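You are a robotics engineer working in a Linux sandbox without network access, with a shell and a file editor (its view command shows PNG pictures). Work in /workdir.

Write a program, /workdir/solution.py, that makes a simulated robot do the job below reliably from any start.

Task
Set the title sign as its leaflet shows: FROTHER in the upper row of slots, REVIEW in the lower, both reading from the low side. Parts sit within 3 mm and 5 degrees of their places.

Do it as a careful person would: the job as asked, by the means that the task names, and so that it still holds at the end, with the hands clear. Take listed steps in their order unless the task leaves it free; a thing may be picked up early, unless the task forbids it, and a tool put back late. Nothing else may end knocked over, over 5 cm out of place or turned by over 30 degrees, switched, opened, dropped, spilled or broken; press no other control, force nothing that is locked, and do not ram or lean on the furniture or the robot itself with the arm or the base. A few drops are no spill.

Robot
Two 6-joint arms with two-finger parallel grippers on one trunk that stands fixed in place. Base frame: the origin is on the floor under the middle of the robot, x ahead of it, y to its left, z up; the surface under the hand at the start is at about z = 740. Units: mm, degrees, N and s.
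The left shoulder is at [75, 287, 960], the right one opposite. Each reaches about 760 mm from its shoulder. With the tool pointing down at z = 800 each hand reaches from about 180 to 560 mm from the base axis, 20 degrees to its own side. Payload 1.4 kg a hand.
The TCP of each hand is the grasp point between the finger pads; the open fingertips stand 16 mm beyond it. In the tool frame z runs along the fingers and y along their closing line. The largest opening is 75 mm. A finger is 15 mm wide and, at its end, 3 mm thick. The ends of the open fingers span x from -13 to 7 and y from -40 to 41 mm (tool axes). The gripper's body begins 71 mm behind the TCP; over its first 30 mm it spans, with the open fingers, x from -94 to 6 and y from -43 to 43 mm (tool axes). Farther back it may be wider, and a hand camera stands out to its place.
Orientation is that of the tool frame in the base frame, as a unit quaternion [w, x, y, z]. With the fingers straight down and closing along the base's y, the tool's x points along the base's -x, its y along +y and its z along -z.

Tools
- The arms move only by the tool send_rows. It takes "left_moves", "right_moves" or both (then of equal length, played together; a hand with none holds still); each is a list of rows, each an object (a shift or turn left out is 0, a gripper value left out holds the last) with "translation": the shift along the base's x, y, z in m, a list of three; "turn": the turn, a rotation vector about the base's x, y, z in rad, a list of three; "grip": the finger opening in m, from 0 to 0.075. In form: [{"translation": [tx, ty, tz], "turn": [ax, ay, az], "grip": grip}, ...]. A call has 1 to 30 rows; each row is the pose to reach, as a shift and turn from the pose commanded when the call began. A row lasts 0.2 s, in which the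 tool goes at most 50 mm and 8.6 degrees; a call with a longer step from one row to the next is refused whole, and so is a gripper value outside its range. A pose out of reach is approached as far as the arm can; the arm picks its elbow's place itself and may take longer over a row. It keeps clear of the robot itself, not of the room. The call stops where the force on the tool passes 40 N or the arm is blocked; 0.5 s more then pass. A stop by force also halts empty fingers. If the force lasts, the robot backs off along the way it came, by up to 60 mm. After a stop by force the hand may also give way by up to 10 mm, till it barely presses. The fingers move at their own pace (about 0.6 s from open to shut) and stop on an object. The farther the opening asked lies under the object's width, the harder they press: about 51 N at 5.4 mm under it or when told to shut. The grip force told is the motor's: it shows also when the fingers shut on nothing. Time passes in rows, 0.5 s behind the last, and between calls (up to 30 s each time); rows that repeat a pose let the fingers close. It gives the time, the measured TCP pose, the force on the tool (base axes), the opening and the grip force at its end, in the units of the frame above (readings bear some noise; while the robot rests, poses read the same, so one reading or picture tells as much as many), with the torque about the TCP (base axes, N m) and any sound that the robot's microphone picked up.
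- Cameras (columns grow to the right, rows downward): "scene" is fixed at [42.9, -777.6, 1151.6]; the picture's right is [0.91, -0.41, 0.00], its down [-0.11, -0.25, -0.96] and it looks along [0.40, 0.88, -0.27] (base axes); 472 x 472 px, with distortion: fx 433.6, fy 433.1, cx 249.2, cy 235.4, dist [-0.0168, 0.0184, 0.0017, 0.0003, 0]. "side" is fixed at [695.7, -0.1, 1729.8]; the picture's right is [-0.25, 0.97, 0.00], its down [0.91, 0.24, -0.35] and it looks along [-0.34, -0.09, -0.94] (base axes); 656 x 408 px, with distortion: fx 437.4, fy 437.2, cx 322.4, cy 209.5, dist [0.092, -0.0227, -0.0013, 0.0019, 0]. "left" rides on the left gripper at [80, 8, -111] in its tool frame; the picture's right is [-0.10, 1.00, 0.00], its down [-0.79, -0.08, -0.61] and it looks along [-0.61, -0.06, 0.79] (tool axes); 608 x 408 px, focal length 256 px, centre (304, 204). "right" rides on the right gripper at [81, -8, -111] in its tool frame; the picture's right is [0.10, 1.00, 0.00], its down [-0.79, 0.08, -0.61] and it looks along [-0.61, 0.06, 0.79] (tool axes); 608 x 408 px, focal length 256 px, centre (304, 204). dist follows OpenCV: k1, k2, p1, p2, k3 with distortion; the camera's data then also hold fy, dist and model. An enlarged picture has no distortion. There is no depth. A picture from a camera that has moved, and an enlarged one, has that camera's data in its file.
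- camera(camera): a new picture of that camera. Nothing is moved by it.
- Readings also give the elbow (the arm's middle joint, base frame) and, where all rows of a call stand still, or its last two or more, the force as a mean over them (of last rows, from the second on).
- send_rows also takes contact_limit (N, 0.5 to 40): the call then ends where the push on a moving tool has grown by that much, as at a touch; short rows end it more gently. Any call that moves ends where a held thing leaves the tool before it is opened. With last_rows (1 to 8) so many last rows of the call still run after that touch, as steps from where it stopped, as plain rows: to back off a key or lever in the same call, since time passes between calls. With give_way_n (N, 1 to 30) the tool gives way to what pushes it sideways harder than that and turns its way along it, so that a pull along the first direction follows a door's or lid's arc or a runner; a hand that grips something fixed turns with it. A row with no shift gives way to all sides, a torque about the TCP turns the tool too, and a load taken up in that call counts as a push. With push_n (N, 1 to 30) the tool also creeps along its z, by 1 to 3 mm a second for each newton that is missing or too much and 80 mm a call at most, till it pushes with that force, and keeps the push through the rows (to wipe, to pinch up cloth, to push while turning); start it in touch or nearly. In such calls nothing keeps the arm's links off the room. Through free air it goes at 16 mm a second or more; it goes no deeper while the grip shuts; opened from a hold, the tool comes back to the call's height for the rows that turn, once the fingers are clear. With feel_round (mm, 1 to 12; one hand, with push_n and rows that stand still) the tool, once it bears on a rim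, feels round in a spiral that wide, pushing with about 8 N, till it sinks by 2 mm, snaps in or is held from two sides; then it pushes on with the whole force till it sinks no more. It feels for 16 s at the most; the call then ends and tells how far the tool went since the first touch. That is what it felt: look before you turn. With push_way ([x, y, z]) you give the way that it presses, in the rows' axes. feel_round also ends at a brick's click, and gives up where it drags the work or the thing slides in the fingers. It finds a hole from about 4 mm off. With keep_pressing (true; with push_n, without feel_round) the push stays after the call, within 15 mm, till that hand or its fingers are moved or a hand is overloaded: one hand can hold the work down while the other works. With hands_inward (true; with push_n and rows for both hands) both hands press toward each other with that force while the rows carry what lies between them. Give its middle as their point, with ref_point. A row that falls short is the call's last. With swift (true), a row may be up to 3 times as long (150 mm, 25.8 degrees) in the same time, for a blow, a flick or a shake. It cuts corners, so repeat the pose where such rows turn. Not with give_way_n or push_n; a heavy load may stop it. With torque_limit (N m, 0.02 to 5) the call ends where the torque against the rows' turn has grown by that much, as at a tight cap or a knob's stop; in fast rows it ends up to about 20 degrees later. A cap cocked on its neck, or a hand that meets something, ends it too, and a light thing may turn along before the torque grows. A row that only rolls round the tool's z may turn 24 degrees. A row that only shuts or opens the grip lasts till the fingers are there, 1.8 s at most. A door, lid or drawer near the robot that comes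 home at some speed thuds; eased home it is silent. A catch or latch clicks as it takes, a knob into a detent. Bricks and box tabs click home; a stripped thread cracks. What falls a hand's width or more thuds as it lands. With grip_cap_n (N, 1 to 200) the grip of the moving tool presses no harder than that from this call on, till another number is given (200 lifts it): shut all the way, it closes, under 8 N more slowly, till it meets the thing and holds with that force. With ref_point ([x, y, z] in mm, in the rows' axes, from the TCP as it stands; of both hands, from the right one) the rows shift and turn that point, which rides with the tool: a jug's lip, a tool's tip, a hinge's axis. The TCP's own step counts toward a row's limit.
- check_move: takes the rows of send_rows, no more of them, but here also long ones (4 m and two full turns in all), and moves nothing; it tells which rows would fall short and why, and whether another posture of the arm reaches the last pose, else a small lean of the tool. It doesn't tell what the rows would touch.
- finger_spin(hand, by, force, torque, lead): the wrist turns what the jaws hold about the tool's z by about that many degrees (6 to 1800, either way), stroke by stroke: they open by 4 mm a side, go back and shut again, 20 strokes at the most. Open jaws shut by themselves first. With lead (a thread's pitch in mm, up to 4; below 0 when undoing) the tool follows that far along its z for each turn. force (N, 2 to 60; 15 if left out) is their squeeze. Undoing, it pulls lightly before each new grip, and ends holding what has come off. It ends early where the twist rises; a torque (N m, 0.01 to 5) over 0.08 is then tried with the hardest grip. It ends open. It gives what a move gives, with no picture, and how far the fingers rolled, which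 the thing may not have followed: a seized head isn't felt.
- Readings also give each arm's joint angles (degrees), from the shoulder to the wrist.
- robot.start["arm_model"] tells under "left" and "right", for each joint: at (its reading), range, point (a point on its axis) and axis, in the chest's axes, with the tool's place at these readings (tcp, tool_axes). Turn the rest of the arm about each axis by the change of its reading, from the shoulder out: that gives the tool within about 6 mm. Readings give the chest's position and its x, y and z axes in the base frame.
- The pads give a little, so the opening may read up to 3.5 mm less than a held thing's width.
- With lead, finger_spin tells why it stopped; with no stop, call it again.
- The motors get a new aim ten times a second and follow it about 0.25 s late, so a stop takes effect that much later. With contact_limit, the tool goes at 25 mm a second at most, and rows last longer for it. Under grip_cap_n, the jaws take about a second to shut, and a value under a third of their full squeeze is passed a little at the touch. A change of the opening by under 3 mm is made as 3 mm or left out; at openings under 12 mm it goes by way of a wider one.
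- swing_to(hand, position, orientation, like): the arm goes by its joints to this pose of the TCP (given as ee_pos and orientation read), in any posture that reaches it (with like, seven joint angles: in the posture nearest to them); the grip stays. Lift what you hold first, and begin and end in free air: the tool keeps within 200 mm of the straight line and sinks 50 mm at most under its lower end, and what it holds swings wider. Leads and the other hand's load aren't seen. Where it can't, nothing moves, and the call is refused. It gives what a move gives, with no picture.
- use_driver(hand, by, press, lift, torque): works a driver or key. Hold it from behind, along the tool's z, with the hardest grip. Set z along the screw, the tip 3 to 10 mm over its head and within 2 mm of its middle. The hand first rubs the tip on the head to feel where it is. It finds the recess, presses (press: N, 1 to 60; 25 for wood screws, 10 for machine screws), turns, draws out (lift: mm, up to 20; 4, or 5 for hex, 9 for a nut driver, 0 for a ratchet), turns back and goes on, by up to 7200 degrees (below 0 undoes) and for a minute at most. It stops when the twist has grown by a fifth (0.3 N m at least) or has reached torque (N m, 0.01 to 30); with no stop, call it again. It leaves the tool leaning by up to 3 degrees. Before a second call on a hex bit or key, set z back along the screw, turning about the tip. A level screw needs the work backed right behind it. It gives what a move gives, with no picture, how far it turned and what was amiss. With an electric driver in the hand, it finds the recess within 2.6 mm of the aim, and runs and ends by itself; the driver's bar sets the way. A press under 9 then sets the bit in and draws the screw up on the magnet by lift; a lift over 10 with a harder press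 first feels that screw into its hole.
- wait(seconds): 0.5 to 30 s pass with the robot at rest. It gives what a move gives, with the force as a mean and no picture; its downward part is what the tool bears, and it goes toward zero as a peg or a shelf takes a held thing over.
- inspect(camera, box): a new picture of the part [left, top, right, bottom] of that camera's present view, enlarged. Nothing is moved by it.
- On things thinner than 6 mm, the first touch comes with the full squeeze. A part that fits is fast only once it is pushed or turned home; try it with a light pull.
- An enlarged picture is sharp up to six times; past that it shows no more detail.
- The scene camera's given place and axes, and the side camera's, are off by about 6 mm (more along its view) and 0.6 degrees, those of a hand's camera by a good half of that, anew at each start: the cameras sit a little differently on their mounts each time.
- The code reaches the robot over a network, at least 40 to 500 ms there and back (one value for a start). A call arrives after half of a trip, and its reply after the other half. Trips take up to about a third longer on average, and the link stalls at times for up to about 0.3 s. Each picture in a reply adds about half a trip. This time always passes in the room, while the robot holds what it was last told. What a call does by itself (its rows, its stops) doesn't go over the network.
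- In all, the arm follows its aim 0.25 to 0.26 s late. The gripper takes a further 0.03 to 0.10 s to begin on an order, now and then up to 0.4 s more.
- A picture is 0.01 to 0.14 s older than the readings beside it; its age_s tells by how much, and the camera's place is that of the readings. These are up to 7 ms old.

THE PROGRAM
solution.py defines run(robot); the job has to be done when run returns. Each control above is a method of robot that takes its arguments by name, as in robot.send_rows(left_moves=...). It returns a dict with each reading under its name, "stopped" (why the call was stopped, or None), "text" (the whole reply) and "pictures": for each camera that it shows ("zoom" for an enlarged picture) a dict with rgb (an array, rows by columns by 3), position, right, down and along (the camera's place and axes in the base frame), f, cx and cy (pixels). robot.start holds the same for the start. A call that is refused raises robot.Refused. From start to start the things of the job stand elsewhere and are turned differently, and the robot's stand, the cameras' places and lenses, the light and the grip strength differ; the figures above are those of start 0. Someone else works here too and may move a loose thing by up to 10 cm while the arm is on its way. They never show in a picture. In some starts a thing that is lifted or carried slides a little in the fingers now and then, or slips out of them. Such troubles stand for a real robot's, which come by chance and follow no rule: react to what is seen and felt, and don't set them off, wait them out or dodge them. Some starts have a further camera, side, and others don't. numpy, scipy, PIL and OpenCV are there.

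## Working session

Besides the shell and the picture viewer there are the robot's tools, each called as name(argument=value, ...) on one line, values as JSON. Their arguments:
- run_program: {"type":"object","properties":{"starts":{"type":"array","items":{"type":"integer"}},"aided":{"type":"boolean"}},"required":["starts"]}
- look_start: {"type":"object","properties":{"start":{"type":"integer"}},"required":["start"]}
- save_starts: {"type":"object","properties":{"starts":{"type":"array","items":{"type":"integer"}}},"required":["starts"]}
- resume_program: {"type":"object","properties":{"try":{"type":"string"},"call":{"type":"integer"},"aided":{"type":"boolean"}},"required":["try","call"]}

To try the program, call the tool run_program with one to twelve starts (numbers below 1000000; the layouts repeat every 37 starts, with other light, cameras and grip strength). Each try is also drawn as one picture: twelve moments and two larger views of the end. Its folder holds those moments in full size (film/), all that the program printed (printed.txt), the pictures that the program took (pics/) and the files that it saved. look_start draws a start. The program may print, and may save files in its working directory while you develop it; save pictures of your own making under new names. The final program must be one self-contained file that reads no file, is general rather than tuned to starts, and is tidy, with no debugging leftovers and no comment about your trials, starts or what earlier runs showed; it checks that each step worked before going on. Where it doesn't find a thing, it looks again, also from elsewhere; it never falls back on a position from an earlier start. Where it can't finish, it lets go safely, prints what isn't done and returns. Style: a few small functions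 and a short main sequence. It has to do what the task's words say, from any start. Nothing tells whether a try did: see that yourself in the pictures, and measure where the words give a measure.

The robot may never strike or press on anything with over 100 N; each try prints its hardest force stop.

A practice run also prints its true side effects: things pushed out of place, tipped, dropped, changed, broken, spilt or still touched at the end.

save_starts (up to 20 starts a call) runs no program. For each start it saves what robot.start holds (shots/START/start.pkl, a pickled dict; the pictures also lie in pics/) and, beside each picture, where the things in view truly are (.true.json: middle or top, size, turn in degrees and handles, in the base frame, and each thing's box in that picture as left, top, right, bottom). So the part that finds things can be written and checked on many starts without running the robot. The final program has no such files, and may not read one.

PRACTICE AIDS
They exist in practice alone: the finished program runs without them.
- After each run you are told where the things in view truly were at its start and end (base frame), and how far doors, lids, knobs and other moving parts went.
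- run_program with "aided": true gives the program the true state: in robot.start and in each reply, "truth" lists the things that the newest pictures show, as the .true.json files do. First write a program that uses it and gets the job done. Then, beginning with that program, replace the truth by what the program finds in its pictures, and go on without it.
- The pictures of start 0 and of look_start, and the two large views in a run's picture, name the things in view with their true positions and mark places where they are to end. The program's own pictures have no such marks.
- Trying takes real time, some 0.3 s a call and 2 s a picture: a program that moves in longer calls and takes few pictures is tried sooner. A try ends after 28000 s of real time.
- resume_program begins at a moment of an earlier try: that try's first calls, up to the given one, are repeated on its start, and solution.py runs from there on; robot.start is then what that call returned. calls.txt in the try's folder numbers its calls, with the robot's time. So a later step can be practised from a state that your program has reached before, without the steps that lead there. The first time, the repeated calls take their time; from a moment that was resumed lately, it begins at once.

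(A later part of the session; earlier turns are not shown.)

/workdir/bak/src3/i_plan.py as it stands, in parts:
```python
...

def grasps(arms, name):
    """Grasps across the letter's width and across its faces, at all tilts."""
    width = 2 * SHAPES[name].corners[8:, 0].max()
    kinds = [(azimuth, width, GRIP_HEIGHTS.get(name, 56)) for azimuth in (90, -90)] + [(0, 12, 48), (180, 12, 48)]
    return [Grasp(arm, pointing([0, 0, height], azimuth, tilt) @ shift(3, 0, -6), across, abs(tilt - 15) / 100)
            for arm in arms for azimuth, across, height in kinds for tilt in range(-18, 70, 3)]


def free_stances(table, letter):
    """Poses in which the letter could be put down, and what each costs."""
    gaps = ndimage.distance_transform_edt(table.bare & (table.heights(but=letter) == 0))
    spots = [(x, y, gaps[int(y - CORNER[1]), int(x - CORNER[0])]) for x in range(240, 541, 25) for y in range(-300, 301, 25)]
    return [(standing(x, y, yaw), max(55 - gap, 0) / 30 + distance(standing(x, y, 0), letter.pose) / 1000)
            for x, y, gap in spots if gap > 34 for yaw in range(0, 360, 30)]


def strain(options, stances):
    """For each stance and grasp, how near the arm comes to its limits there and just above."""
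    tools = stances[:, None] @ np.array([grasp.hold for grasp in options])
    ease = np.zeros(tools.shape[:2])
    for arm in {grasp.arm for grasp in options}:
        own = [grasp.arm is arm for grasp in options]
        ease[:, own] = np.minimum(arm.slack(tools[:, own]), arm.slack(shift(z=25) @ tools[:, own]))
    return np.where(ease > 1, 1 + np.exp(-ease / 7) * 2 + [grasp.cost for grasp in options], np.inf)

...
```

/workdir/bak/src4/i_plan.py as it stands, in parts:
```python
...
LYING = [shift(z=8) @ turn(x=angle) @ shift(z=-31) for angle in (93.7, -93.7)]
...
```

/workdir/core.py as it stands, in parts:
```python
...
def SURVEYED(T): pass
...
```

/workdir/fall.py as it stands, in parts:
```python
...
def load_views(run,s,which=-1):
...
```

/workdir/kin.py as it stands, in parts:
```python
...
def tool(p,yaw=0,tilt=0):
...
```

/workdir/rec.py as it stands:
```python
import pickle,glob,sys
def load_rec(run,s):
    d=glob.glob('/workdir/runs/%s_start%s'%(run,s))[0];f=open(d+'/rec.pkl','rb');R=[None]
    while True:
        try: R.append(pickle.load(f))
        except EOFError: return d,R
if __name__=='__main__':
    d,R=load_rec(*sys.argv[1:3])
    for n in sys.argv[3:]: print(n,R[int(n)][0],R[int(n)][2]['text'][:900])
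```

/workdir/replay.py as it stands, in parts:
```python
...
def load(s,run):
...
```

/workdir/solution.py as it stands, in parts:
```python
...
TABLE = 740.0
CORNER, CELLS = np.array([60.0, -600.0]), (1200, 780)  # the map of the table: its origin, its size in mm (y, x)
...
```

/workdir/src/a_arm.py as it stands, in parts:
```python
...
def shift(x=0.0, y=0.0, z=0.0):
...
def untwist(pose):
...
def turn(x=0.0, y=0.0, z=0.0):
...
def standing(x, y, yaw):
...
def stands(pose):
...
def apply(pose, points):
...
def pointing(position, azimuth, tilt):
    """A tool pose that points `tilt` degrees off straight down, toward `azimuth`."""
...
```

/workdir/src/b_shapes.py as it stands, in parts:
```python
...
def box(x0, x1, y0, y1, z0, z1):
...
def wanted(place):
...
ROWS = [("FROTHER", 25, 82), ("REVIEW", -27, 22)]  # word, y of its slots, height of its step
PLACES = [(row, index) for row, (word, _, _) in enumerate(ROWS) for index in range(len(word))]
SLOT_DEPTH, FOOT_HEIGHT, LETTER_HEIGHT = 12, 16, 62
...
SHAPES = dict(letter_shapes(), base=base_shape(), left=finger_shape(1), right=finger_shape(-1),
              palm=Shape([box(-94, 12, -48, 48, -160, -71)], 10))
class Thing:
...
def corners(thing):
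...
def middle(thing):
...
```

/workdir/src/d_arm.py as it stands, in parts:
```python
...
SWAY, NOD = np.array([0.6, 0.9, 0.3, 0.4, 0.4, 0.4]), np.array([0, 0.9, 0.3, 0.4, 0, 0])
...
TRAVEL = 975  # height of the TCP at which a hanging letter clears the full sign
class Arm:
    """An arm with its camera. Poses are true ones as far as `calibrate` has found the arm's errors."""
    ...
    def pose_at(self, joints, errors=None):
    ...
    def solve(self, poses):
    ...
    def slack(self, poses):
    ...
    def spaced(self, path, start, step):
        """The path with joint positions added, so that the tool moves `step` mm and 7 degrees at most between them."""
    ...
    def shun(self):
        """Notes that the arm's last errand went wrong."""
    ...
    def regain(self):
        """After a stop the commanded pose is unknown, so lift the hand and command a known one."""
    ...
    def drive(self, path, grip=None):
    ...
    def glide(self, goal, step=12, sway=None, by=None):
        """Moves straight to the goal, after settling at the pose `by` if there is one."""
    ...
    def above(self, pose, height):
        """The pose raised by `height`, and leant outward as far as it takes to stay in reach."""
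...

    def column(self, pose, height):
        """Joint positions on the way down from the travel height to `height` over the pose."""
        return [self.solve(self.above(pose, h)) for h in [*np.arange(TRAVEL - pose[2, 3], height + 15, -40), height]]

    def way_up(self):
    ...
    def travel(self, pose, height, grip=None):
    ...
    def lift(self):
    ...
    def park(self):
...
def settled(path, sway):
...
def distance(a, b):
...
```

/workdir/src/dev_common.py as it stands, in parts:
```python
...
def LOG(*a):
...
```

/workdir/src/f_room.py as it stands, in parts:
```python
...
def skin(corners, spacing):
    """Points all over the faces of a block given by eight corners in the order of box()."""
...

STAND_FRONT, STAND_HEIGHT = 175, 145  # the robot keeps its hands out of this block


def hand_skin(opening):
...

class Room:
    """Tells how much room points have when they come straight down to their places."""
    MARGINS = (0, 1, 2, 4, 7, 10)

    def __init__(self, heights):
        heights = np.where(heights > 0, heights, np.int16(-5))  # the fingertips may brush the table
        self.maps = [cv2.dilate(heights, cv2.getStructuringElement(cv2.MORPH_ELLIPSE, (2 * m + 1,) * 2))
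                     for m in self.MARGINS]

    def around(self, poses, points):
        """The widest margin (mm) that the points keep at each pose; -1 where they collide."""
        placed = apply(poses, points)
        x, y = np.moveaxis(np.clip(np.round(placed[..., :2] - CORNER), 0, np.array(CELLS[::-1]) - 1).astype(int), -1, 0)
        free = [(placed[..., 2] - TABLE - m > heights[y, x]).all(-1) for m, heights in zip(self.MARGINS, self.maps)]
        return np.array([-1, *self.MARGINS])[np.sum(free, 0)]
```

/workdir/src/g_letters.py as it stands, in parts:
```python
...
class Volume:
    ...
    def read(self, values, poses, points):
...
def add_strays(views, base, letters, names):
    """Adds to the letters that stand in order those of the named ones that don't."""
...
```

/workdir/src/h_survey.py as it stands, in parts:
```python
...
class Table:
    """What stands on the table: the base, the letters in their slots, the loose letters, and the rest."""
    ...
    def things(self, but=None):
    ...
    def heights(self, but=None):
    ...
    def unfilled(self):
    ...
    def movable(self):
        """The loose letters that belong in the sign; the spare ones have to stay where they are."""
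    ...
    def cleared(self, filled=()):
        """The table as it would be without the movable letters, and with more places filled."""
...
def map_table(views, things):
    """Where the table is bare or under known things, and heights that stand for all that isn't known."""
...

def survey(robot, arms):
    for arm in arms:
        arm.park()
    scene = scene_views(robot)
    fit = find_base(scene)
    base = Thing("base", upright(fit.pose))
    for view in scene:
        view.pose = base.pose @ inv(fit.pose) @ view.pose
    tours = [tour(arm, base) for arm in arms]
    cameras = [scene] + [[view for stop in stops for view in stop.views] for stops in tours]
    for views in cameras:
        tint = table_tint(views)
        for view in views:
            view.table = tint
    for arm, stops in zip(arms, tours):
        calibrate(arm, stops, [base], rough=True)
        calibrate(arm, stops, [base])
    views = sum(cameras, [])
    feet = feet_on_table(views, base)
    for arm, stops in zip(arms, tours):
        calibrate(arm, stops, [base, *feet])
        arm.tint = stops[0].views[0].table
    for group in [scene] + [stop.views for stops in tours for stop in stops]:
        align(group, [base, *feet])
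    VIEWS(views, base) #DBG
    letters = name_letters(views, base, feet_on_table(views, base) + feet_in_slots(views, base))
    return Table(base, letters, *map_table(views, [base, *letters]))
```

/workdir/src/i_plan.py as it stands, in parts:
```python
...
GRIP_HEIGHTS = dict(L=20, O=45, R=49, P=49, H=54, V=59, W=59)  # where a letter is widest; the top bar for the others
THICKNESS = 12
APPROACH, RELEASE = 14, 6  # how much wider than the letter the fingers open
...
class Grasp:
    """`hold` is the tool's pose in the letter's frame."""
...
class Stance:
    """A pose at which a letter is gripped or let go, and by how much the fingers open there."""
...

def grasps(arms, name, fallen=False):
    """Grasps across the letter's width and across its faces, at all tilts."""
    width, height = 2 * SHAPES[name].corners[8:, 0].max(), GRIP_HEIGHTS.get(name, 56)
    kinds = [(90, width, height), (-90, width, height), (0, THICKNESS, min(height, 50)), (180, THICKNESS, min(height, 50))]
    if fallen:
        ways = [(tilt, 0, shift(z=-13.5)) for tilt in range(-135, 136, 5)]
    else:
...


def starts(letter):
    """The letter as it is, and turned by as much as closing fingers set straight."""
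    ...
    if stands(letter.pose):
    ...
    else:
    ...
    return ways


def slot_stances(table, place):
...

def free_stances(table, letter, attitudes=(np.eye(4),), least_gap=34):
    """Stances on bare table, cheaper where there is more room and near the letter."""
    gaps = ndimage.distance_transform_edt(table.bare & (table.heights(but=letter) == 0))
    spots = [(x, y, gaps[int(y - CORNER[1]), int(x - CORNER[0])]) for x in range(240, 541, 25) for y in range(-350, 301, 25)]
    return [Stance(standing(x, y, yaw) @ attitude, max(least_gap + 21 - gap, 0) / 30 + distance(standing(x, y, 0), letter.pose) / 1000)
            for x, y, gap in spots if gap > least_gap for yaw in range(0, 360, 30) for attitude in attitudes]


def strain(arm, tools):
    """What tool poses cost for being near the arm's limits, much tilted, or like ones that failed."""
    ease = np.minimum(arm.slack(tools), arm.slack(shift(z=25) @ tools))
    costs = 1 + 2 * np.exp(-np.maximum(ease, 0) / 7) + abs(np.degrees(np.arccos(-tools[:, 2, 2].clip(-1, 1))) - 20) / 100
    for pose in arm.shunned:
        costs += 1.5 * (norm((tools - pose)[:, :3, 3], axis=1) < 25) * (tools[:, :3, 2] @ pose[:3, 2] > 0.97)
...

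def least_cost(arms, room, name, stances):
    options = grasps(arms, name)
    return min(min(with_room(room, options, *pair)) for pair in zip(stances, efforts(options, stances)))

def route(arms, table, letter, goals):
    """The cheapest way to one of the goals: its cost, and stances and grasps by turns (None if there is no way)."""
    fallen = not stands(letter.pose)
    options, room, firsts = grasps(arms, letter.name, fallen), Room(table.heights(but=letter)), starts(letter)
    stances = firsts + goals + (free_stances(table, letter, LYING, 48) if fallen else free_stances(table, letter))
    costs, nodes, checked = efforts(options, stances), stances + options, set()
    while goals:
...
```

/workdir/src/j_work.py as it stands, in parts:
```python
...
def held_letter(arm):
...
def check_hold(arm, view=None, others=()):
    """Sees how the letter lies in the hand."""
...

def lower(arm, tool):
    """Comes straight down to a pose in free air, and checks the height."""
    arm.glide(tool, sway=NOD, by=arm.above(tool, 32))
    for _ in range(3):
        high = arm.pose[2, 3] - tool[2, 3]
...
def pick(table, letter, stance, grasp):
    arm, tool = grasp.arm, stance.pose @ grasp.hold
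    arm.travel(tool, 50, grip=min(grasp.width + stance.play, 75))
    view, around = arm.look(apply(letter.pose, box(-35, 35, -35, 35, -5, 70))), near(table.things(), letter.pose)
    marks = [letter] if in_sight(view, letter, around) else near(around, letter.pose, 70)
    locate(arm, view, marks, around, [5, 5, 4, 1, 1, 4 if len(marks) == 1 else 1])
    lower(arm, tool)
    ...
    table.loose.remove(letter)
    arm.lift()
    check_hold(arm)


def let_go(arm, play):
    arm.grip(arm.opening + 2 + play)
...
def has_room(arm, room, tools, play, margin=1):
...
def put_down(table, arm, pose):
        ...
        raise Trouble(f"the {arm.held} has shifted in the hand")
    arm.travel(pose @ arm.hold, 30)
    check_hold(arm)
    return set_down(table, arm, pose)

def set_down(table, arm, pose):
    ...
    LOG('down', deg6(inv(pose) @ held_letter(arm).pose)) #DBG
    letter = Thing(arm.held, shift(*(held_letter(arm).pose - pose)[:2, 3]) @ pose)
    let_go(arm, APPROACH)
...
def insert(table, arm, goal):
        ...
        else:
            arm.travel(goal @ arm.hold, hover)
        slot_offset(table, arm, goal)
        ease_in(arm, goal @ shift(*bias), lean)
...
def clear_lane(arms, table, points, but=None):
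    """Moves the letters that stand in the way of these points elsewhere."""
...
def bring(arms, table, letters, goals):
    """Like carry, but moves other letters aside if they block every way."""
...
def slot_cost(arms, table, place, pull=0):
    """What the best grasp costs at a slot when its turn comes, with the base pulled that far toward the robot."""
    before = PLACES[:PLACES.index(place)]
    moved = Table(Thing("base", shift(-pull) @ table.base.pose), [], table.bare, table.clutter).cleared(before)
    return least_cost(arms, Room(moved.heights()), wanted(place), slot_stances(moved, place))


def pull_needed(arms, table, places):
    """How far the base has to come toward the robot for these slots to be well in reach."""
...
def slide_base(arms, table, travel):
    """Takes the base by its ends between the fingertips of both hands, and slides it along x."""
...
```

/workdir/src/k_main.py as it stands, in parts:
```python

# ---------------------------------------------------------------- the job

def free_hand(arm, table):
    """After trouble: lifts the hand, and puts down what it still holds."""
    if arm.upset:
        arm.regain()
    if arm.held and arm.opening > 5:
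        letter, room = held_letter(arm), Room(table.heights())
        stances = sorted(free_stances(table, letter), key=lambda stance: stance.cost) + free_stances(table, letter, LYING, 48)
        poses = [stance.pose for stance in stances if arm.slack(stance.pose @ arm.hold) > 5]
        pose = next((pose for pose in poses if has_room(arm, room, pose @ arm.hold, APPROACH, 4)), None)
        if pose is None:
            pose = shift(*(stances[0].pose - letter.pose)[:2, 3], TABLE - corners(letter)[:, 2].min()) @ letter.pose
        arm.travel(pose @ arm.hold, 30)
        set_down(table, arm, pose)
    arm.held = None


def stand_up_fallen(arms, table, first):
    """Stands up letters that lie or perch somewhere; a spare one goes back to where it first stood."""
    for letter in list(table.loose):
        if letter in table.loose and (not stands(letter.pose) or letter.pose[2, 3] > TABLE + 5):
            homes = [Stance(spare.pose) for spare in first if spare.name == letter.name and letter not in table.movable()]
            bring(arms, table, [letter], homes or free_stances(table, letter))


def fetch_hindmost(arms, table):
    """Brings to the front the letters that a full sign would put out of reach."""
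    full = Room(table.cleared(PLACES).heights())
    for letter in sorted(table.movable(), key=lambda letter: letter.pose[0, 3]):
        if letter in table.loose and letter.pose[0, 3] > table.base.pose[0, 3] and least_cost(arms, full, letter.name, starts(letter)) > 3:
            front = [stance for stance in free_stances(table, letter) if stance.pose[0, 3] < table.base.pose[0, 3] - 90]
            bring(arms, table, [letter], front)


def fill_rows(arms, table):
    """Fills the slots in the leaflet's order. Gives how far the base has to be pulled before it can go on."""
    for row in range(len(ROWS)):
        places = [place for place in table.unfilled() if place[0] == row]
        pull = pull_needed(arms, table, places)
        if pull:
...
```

```bash
cd /workdir; python - <<'E'
p='src/i_plan.py';s=open(p).read()
a=s.index('def grasps(');b=s.index('def starts(')
s=s[:a]+'''def grasps(arms, name):
    """Grasps of a standing letter: across its width and across its faces, at all tilts, and some higher up."""
    width, height = widest(name)
    kinds = [(90, width, height), (-90, width, height), (0, THICKNESS, min(height, 50)), (180, THICKNESS, min(height, 50))]
    ways = [(tilt, rise * np.sin(np.radians(tilt))) for rise, least in ((0, -18), (13, 18)) for tilt in range(least, 70, 3)]
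    return [Grasp(arm, pointing([0, 0, height + rise], azimuth, tilt) @ shift(3, 0, -6), across, 0.6 * (rise > 0))
            for arm in arms for azimuth, across, height in kinds for tilt, rise in ways]


def pinches(arms, name):
    """Grasps of a fallen letter with the fingertips: across its width, its faces, its foot and its length."""
    width, height = widest(name)
    spans = [(shift(z=height) @ turn(z=90), width, 135, 0), (shift(z=height), THICKNESS, 135, 0.2),
             (shift(z=8) @ turn(z=90), 35, 180, 0.3), (shift(-12 * (name in "HLVW"), 0, 31) @ turn(x=90), LETTER_HEIGHT, 180, 0.6)]
    return [Grasp(arm, span @ pointing([0, 0, 0], azimuth, tilt) @ shift(z=-13.5), across, cost)
            for arm in arms for span, across, most, cost in spans for azimuth in (0, 180) for tilt in range(-most, most, 6)]


def widest(name):
    """A letter's width, and the height at which it is gripped."""
    return 2 * SHAPES[name].corners[8:, 0].max(), GRIP_HEIGHTS.get(name, 56)


'''+s[b:]
s=s.replace('''    fallen = not stands(letter.pose)
    options, room, firsts = grasps(arms, letter.name, fallen), Room(table.heights(but=letter)), starts(letter)
    stances = firsts + goals + (free_stances(table, letter, LYING, 48) if fallen else free_stances(table, letter))
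''','''    room, firsts = Room(table.heights(but=letter)), starts(letter)
    if stands(letter.pose):
        options, stances = grasps(arms, letter.name), firsts + goals + free_stances(table, letter)
    else:
        options, stances = pinches(arms, letter.name), firsts + goals + free_stances(table, letter, lying=True)
''')
s=s.replace('''def free_stances(table, letter, attitudes=(np.eye(4),), least_gap=34):
    """Stances on bare table, cheaper where there is more room and near the letter."""
''','''def free_stances(table, letter, lying=False):
    """Stances on bare table, cheaper where there is more room and near the letter."""
    attitudes, least_gap = (LYING, 48) if lying else ([np.eye(4)], 34)
''')
s=s.replace('''    for pose in arm.shunned:''','''    costs += np.where(abs(tools[:, 2, 1]) < 0.75, 2 * abs(tools[:, 2, 1]), np.inf)
    for pose in arm.shunned:''')
s=s.replace('''"""What tool poses cost for being near the arm's limits, much tilted, or like ones that failed."""''','''"""What tool poses cost for being near the arm's limits, much tilted, lopsided, or like ones that failed."""''')
open(p,'w').write(s)

p='src/h_survey.py';s=open(p).read()
s=s.replace('def survey(robot, arms):','def survey(robot, arms, spares):')
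s=s.replace('''    return Table(base, letters, *map_table''','''    add_strays(views, base, letters, [*map(wanted, PLACES), *[spare.name for spare in spares]])
    return Table(base, letters, *map_table''')
open(p,'w').write(s)
E
cat > t46.py <<'E'
from fall import *
class R_: start=pickle.load(open('/workdir/runs/020_start0/start.pkl','rb'))
def get(a):
    c=f'cache/full{a}.pkl'
    if not os.path.exists(c):
        run,s=a.split('_');V,base,L=load_views(run,s);S=[Thing(*l) for l in pickle.load(open(f'cache/known{a}.pkl','rb'))];add_strays(V,base,S,'FROTHERREVIEWPL')
        pickle.dump((base.pose,[(l.name,l.pose) for l in S],*map_table(V,[base,*S])),open(c,'wb'))
    bp,S,bare,cl=pickle.load(open(c,'rb'))
    return [Arm(R_,n) for n in('left','right')],Table(Thing('base',bp),[Thing(*l) for l in S],bare,cl)
def tilt(P): return np.degrees(np.arccos(np.clip(P[2,2],-1,1)))
if __name__=='__main__':
  for a in sys.argv[1:]:
    arms,T=get(a)
    for l in T.loose:
        if stands(l.pose) and l.pose[2,3]<745: continue
        t=time.time();c,way=route(arms,T,l,free_stances(T,l))
        print(a,l.name,middle(l).round(),'t%.0f'%tilt(l.pose),'cost %.1f'%c,*['%s w%.0f %.0f>%.0f'%(g.arm.name[0],g.width,180-tilt(s.pose@g.hold),180-tilt(e.pose@g.hold)) for s,g,e in zip(way[::2],way[1::2],way[2::2])] if way else '','%.0fs'%(time.time()-t),flush=True)
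E
export OMP_NUM_THREADS=1; (python t46.py 024_3 024_9 024_18 >o0 2>&1 & python t46.py 024_22 024_13 >o1 2>&1; wait); cat o0 o1
```

```text
024_3 W [ 351. -168.  748.] t94 cost 5.2 r w35 52>42 24s
024_3 H [ 657. -215.  748.] t93 cost inf 2s
024_3 T [456. -79. 748.] t94 cost 5.8 r w35 20>20 l w32 25>69 16s
024_3 V [ 533. -109.  769.] t93 cost inf 2s
024_3 I [ 551. -118.  808.] t26 cost 3.9 r w20 29>51 2s
024_3 E [471. 160. 747.] t93 cost 11.3 l w35 33>32 r w32 19>19 r w32 43>51 25s
024_3 F [ 348. -207.  748.] t94 cost 7.5 r w35 22>22 r w32 43>51 12s
024_3 R [ 427. -222.  757.] t92 cost inf 13s
024_3 E [323.   3. 748.] t94 cost 6.7 r w35 14>14 r w32 43>51 4s
024_3 R [370.  49. 748.] t94 cost 5.2 r w32 13>13 r w32 49>45 22s
024_9 R [ 594. -208.  853.] t0 cost 4.1 r w12 54>54 2s
024_9 R [ 473. -122.  748.] t93 cost 5.1 r w32 18>17 l w32 49>45 40s
024_9 I [ 336. -185.  748.] t93 cost 5.8 r w35 21>20 r w20 43>51 48s
024_18 R [ 421. -119.  748.] t94 cost 5.1 r w32 19>19 r w32 43>51 18s
024_18 T [ 405. -387.  748.] t94 cost 5.9 r w32 13>13 r w32 43>51 11s
024_18 W [526.  25. 748.] t93 cost 6.6 l w35 30>29 r w35 49>45 2s
024_18 R [339. -60. 748.] t94 cost 7.3 r w35 4>4 r w32 43>51 21s
024_22 R [435. -85. 748.] t94 cost 6.6 r w32 13>13 r w32 49>45 21s
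024_22 W [370. -91. 766.] t52 cost 2.8 l w35 13>39 2s
024_22 R [528.  48. 786.] t21 cost 3.0 r w32 33>27 2s
024_22 F [ 418. -302.  757.] t91 cost 10.5 r w62 54>36 r w32 25>69 56s
024_22 E [ 287. -174.  748.] t94 cost 5.9 r w32 1>1 r w32 31>63 30s
024_22 E [378. -39. 757.] t92 cost inf 3s
024_22 L [ 217. -254.  745.] t101 cost 8.6 r w35 20>26 r w35 52>42 41s
024_22 O [656. -10. 748.] t93 cost inf 2s
024_13 V [459.  -5. 783.] t54 cost 3.0 l w32 36>21 3s
024_13 E [437. -38. 762.] t122 cost 5.7 l w32 35>7 l w32 49>45 15s
024_13 R [ 305. -114.  748.] t94 cost 5.7 r w32 5>5 r w32 49>45 6s
024_13 E [257. -89. 748.] t94 cost 3.0 l w32 43>51 3s
024_13 E [ 353. -109.  748.] t94 cost 3.1 l w32 43>51 2s
024_13 R [333. 115. 748.] t94 cost 5.3 l w32 17>17 l w32 43>51 9s
```

```bash
cd /workdir; python - <<'E'
p='src/i_plan.py';s=open(p).read()
s=s.replace('''def free_stances(table, letter, lying=False):
    """Stances on bare table, cheaper where there is more room and near the letter."""
    attitudes, least_gap = (LYING, 48) if lying else ([np.eye(4)], 34)
''','''def attitude(letter):
    """The letter as it is turned, resting on the origin."""
    return shift(*-middle(letter)[:2], -corners(letter)[:, 2].min()) @ letter.pose


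def free_stances(table, letter, lying=False):
    """Stances on bare table, cheaper where there is more room and near the letter."""
    attitudes, least_gap = ([np.eye(4)], 34) if not lying else (LYING + [attitude(letter)] * (abs(letter.pose[2, 1]) < 0.3), 48)
''')
s=s.replace('''standing(x, y, yaw) @ attitude, max''','''standing(x, y, yaw) @ pose, max''').replace('for attitude in attitudes]','for pose in attitudes]')
s=s.replace("[attitude(letter)] * (abs(letter.pose[2, 1]) < 0.3)","[attitude(letter)] * int(abs(letter.pose[2, 1]) < 0.3)")
open(p,'w').write(s)

p='src/f_room.py';s=open(p).read()
s=s.replace('''        placed = apply(poses, points)
        x, y = np.moveaxis(np.clip(np.round(placed[..., :2] - CORNER), 0, np.array(CELLS[::-1]) - 1).astype(int), -1, 0)
        free = [(placed[..., 2] - TABLE - m > heights[y, x]).all(-1) for m, heights in zip(self.MARGINS, self.maps)]
        return np.array([-1, *self.MARGINS])[np.sum(free, 0)]
''','''        placed = apply(poses, points)
        under = cells(placed)
        free = [(placed[..., 2] - TABLE - m > heights[under]).all(-1) for m, heights in zip(self.MARGINS, self.maps)]
        return np.array([-1, *self.MARGINS])[np.sum(free, 0)]
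''')
s=s.replace('''class Room:''','''def cells(points):
    x, y = np.moveaxis(np.clip(np.round(points[..., :2] - CORNER), 0, np.array(CELLS[::-1]) - 1).astype(int), -1, 0)
    return y, x


class Room:''')
s=s.replace('''

STAND_FRONT''','''LETTER_SKIN = skin(box(-18, 18, -9, 9, 0, LETTER_HEIGHT), 9)
STAND_FRONT''')
open(p,'w').write(s)

p='src/d_arm.py';s=open(p).read()
s=s.replace('''    def column(self, pose, height):
        """Joint positions on the way down from the travel height to `height` over the pose."""
        return [self.solve(self.above(pose, h)) for h in [*np.arange(TRAVEL - pose[2, 3], height + 15, -40), height]]
''','''    def column(self, pose, height, level=TRAVEL):
        """Joint positions on the way down from that level to `height` over the pose."""
        return [self.solve(self.above(pose, h)) for h in [*np.arange(level - pose[2, 3], height + 15, -40), height]]
''')
open(p,'w').write(s)

p='src/j_work.py';s=open(p).read()
s=s.replace('''def lower(arm, tool):
    """Comes straight down to a pose in free air, and checks the height."""
    arm.glide(tool, sway=NOD, by=arm.above(tool, 32))
''','''def over(tool):
    """The pose from which the fingers come down on either side of a thing."""
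    up = np.array([0, 0, 1]) - tool[2, 1] * tool[:3, 1]
    return shift(*32 * up / norm(up)) @ tool


def lower(arm, tool):
    """Comes down to a pose in free air, and checks the height."""
    arm.glide(tool, sway=NOD, by=arm.above(over(tool), 0))
''')
s=s.replace("    arm.travel(tool, 50, grip=min(grasp.width + stance.play, 75))","    arm.travel(over(tool), 18, grip=min(grasp.width + stance.play, 75))")
s=s.replace("[5, 5, 4, 1, 1, 4 if len(marks) == 1 else 1])","[5, 5, 4, 1, 1, 4 if len(marks) == 1 and stands(letter.pose) else 1])")
s=s.replace('''    arm.lift()
    check_hold(arm)


def let_go''','''    arm.glide(arm.above(arm.pose, 32))
    check_hold(arm, others=table.things())


def convey(table, arm, tool, height):
    """Carries the held letter to `height` over a tool pose, no higher on the way than it has to be."""
    arm.target, arm.drift = tool, np.eye(4)
    start = arm.pose_at(arm.aim)
    high = np.array(arm.spaced(arm.column(tool, 0)[:1], arm.column(start, 0)[0], 20))
    poses = np.array([start, *map(arm.pose_at, high), arm.above(tool, height)])
    placed = apply(poses, np.vstack([hand_skin(arm.opening), apply(inv(arm.hold), LETTER_SKIN)]))
    ground = ndimage.maximum_filter(table.heights(), 2 * CLEARANCE + 1)[cells(placed)]
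    rises = (TABLE + ground + CLEARANCE - placed[..., 2]).max(1)
    levels = ndimage.maximum_filter1d(poses[:, 2, 3] + rises, 3).clip(max=TRAVEL)
    low = arm.solve(np.array([shift(z=level - pose[2, 3]) @ pose for pose, level in zip(poses, levels)])[1:-1])
    across = np.where(slack(low)[:, None] > 0, low, high)
    LOG('convey', levels.round()[::3]) #DBG
    arm.drive(settled([*arm.column(start, 0, levels[0])[::-1], *across, *arm.column(tool, height, levels[-1])], SWAY))


CLEARANCE = 22


def let_go''')
s=s.replace('''    arm.travel(pose @ arm.hold, 30)
    check_hold(arm)
''','''    convey(table, arm, pose @ arm.hold, 30)
    check_hold(arm, others=table.things())
''')
s=s.replace("            arm.travel(goal @ arm.hold, hover)\n","            convey(table, arm, goal @ arm.hold, hover)\n")
s=s.replace("    letter = Thing(arm.held, shift(*(held_letter(arm).pose - pose)[:2, 3]) @ pose)","    letter = Thing(arm.held, shift(*(held_letter(arm).pose - pose)[:2, 3]) @ pose)")
s=s.replace('''def pull_needed(arms, table, places):''','''def pulled(table, pull):
    """The table as it would be with the base pulled toward the robot, and without the movable letters."""
    moved = [Thing(thing.name, shift(-pull) @ thing.pose) for thing in [table.base, *table.seated.values()]]
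    return Table(moved[0], moved[1:] + table.cleared().loose, table.bare, table.clutter)


def pull_to_free(arms, table):
    """How far the base has to come toward the robot for a letter behind it to be picked up."""
    behind = [letter for letter in table.movable() if middle(letter)[0] > table.base.pose[0, 3]]
    for pull, letter in itertools.product(range(40, int(table.base.pose[0, 3]) - 350, 20), behind):
        if least_cost(arms, Room(pulled(table, pull - 20).heights()), letter, starts(letter)) < 5:
            return pull
    return 0


def pull_needed(arms, table, places):''')
s=s.replace('''    before = PLACES[:PLACES.index(place)]
    moved = Table(Thing("base", shift(-pull) @ table.base.pose), [], table.bare, table.clutter).cleared(before)
    return least_cost(arms, Room(moved.heights()), wanted(place), slot_stances(moved, place))''','''    moved = pulled(table, pull).cleared(PLACES[:PLACES.index(place)])
    moved.seated.pop(place, None)
    return least_cost(arms, Room(moved.heights()), Thing(wanted(place), np.eye(4)), slot_stances(moved, place))''')
s=s.replace("    moved.seated.pop(place, None)\n","")
open(p,'w').write(s)

p='src/i_plan.py';s=open(p).read()
s=s.replace('''def least_cost(arms, room, name, stances):
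    options = grasps(arms, name)
''','''def least_cost(arms, room, letter, stances):
    options = (grasps if stands(letter.pose) else pinches)(arms, letter.name)
''')
open(p,'w').write(s)

open('src/k_main.py','w').write('''

# ---------------------------------------------------------------- the job

def free_hand(arm, table):
    """After trouble: lifts the hand, and puts down what it still holds."""
    if arm.upset:
        arm.regain()
    if arm.held and arm.opening > 5:
        letter, room = held_letter(arm), Room(table.heights())
        stances = [stance for lying in (False, True) for stance in sorted(free_stances(table, letter, lying), key=lambda stance: stance.cost)]
        poses = (stance.pose for stance in stances if arm.slack(stance.pose @ arm.hold) > 5
                 and has_room(arm, room, stance.pose @ arm.hold, APPROACH, 4))
        pose = next(poses, shift(*stances[0].pose[:3, 3]) @ attitude(letter))
        convey(table, arm, pose @ arm.hold, 30)
        set_down(table, arm, pose)
    arm.held = None


def astray(table, spares):
    """The spare letters that are no longer about where and as they first stood, each with that place."""
    return [(letter, spare.pose) for spare in spares for letter in table.loose if letter.name == spare.name and (
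        distance(letter.pose, spare.pose) > 35 or norm(untwist(inv(spare.pose) @ letter.pose)[3:]) > np.radians(22))]


def tidy(arms, table, spares):
    """Stands up letters that lie or perch somewhere, the topmost first, and puts spare ones back."""
    for letter in sorted(table.movable(), key=lambda letter: -middle(letter)[2]):
        if letter in table.loose and (not stands(letter.pose) or letter.pose[2, 3] > TABLE + 3):
            bring(arms, table, [letter], free_stances(table, letter))
    for letter, pose in astray(table, spares):
        clear_lane(arms, table, apply(pose, LETTER_SKIN))
        bring(arms, table, [letter], [Stance(shift(x, y) @ pose @ turn(z=yaw), norm([x, y, yaw]) / 20)
                                      for x in (-15, 0, 15) for y in (-15, 0, 15) for yaw in (-10, 0, 10)])


def fetch_hindmost(arms, table):
    """Brings to the front the letters that a full sign would put out of reach."""
    full = Room(table.cleared(PLACES).heights())
    for letter in sorted(table.movable(), key=lambda letter: letter.pose[0, 3]):
        if letter in table.loose and letter.pose[0, 3] > table.base.pose[0, 3] and least_cost(arms, full, letter, starts(letter)) > 3:
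            front = [stance for stance in free_stances(table, letter) if stance.pose[0, 3] < table.base.pose[0, 3] - 90]
            bring(arms, table, [letter], front)


def fill_rows(arms, table):
    """Fills the slots in the leaflet's order. Gives how far the base has to be pulled before it can go on."""
    for row in range(len(ROWS)):
        places = [place for place in table.unfilled() if place[0] == row]
        if pull := pull_needed(arms, table, places):
            return pull
        for place in places:
            letters = [letter for letter in table.loose if letter.name == wanted(place) and stands(letter.pose)]
            bring(arms, table, letters, slot_stances(table, place))
    return pull_to_free(arms, table)


def main(robot):
    arms = [Arm(robot, name) for name in ("left", "right")]
    table, spares, home = None, [], None
    for _ in range(ROUNDS):
        try:
            for arm in arms:
                free_hand(arm, table)
            table = survey(robot, arms, spares)
            SURVEYED(table) #DBG
            spares = spares or table.cleared().loose
            x = table.base.pose[0, 3]
            if table.unfilled() or astray(table, spares):
                tidy(arms, table, spares)
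                fetch_hindmost(arms, table)
                pull = fill_rows(arms, table)
                if pull:
                    home = home or x
                    slide_base(arms, table, -pull)
            elif home and abs(home - x) > 25:
                slide_base(arms, table, home - x)
            else:
                break
        except (Trouble, robot.Refused) as trouble:
            print(trouble)
            LOG('TROUBLE', trouble) #DBG
            for arm in arms:
                arm.shun()
    for arm in arms:
        arm.park()
    print("unfilled", table.unfilled())


ROUNDS = 8
''')
E
cat > t47.py <<'E'
from t46 import *
for a,n in (('024_3','R'),('024_22','E'),('024_22','F')):
    arms,T=get(a)
    for l in T.loose:
        if l.name==n and abs(l.pose[2,0])>.8:
            t=time.time();c,way=route(arms,T,l,free_stances(T,l))
            print(a,l.name,middle(l).round(),'t%.0f'%tilt(l.pose),'cost %.1f'%c,*['%s w%.0f %.0f>%.0f'%(g.arm.name[0],g.width,180-tilt(s.pose@g.hold),180-tilt(e.pose@g.hold)) for s,g,e in zip(way[::2],way[1::2],way[2::2])] if way else '','%.0fs'%(time.time()-t),flush=True)
    print('pull',pull_to_free(arms,T))
E
OMP_NUM_THREADS=1 python t47.py; grep -B8 "out of reach" runs/024_start13/log.txt | cut -c1-150; python rec.py 024 13 101 | tail -4
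```

```text
024_3 R [ 427. -222.  757.] t92 cost 5.9 r w12 19>19 r w12 35>57 6s
pull 120
024_22 E [378. -39. 757.] t92 cost inf 4s
pull 160
024_22 F [ 418. -302.  757.] t91 cost 6.0 r w12 10>10 r w12 46>45 18s
pull 160
92 in hand O s0.66 n165 [ 0.1 -0.1 -0.2  0.5 -0.1 -0.1] #15
92 offset [ 1.1  1.1 31.1  0.8  0.5 -0.1] True
95 locate base F R s0.58 n303 [-0.1 -0.7 -0.7  0.   0.1  0.2] #16
95 in hand O s0.68 n144 [-0.1  0.5  0.2  0.3  0.1  0. ] #17
95 offset [ 0.1 -0.5  0.4 -0.3  0.1 -0.1] True
95 RES O [np.float64(-6.0), np.float64(12.0)] [0. 0.] [ 0.1 -0.5  0.4] 
97 ===== T 1 right 32.0 tilt 27.1  start 0.0 [216.5  -0.3 739.9] -> [523.6 -23.  810. ]
100 locate T s0.69 n156 [-2.6  2.5  1.4  0.7  0.3 -0.1] #18
101 TROUBLE a move ended early: out of reach
right hand out of reach, approached as far as the arm can: row 14 (row 14: the arm would meet the robot's body; short by 13.0 mm and 2.0 degrees)
right joints allow a turn about the tool's z of: [230.0, -10.0]
chest position: [-0.0, 0.3, 959.9]
chest axes: [[1.0, 0.0, 0.0], [0.0, 1.0, 0.0], [0
```

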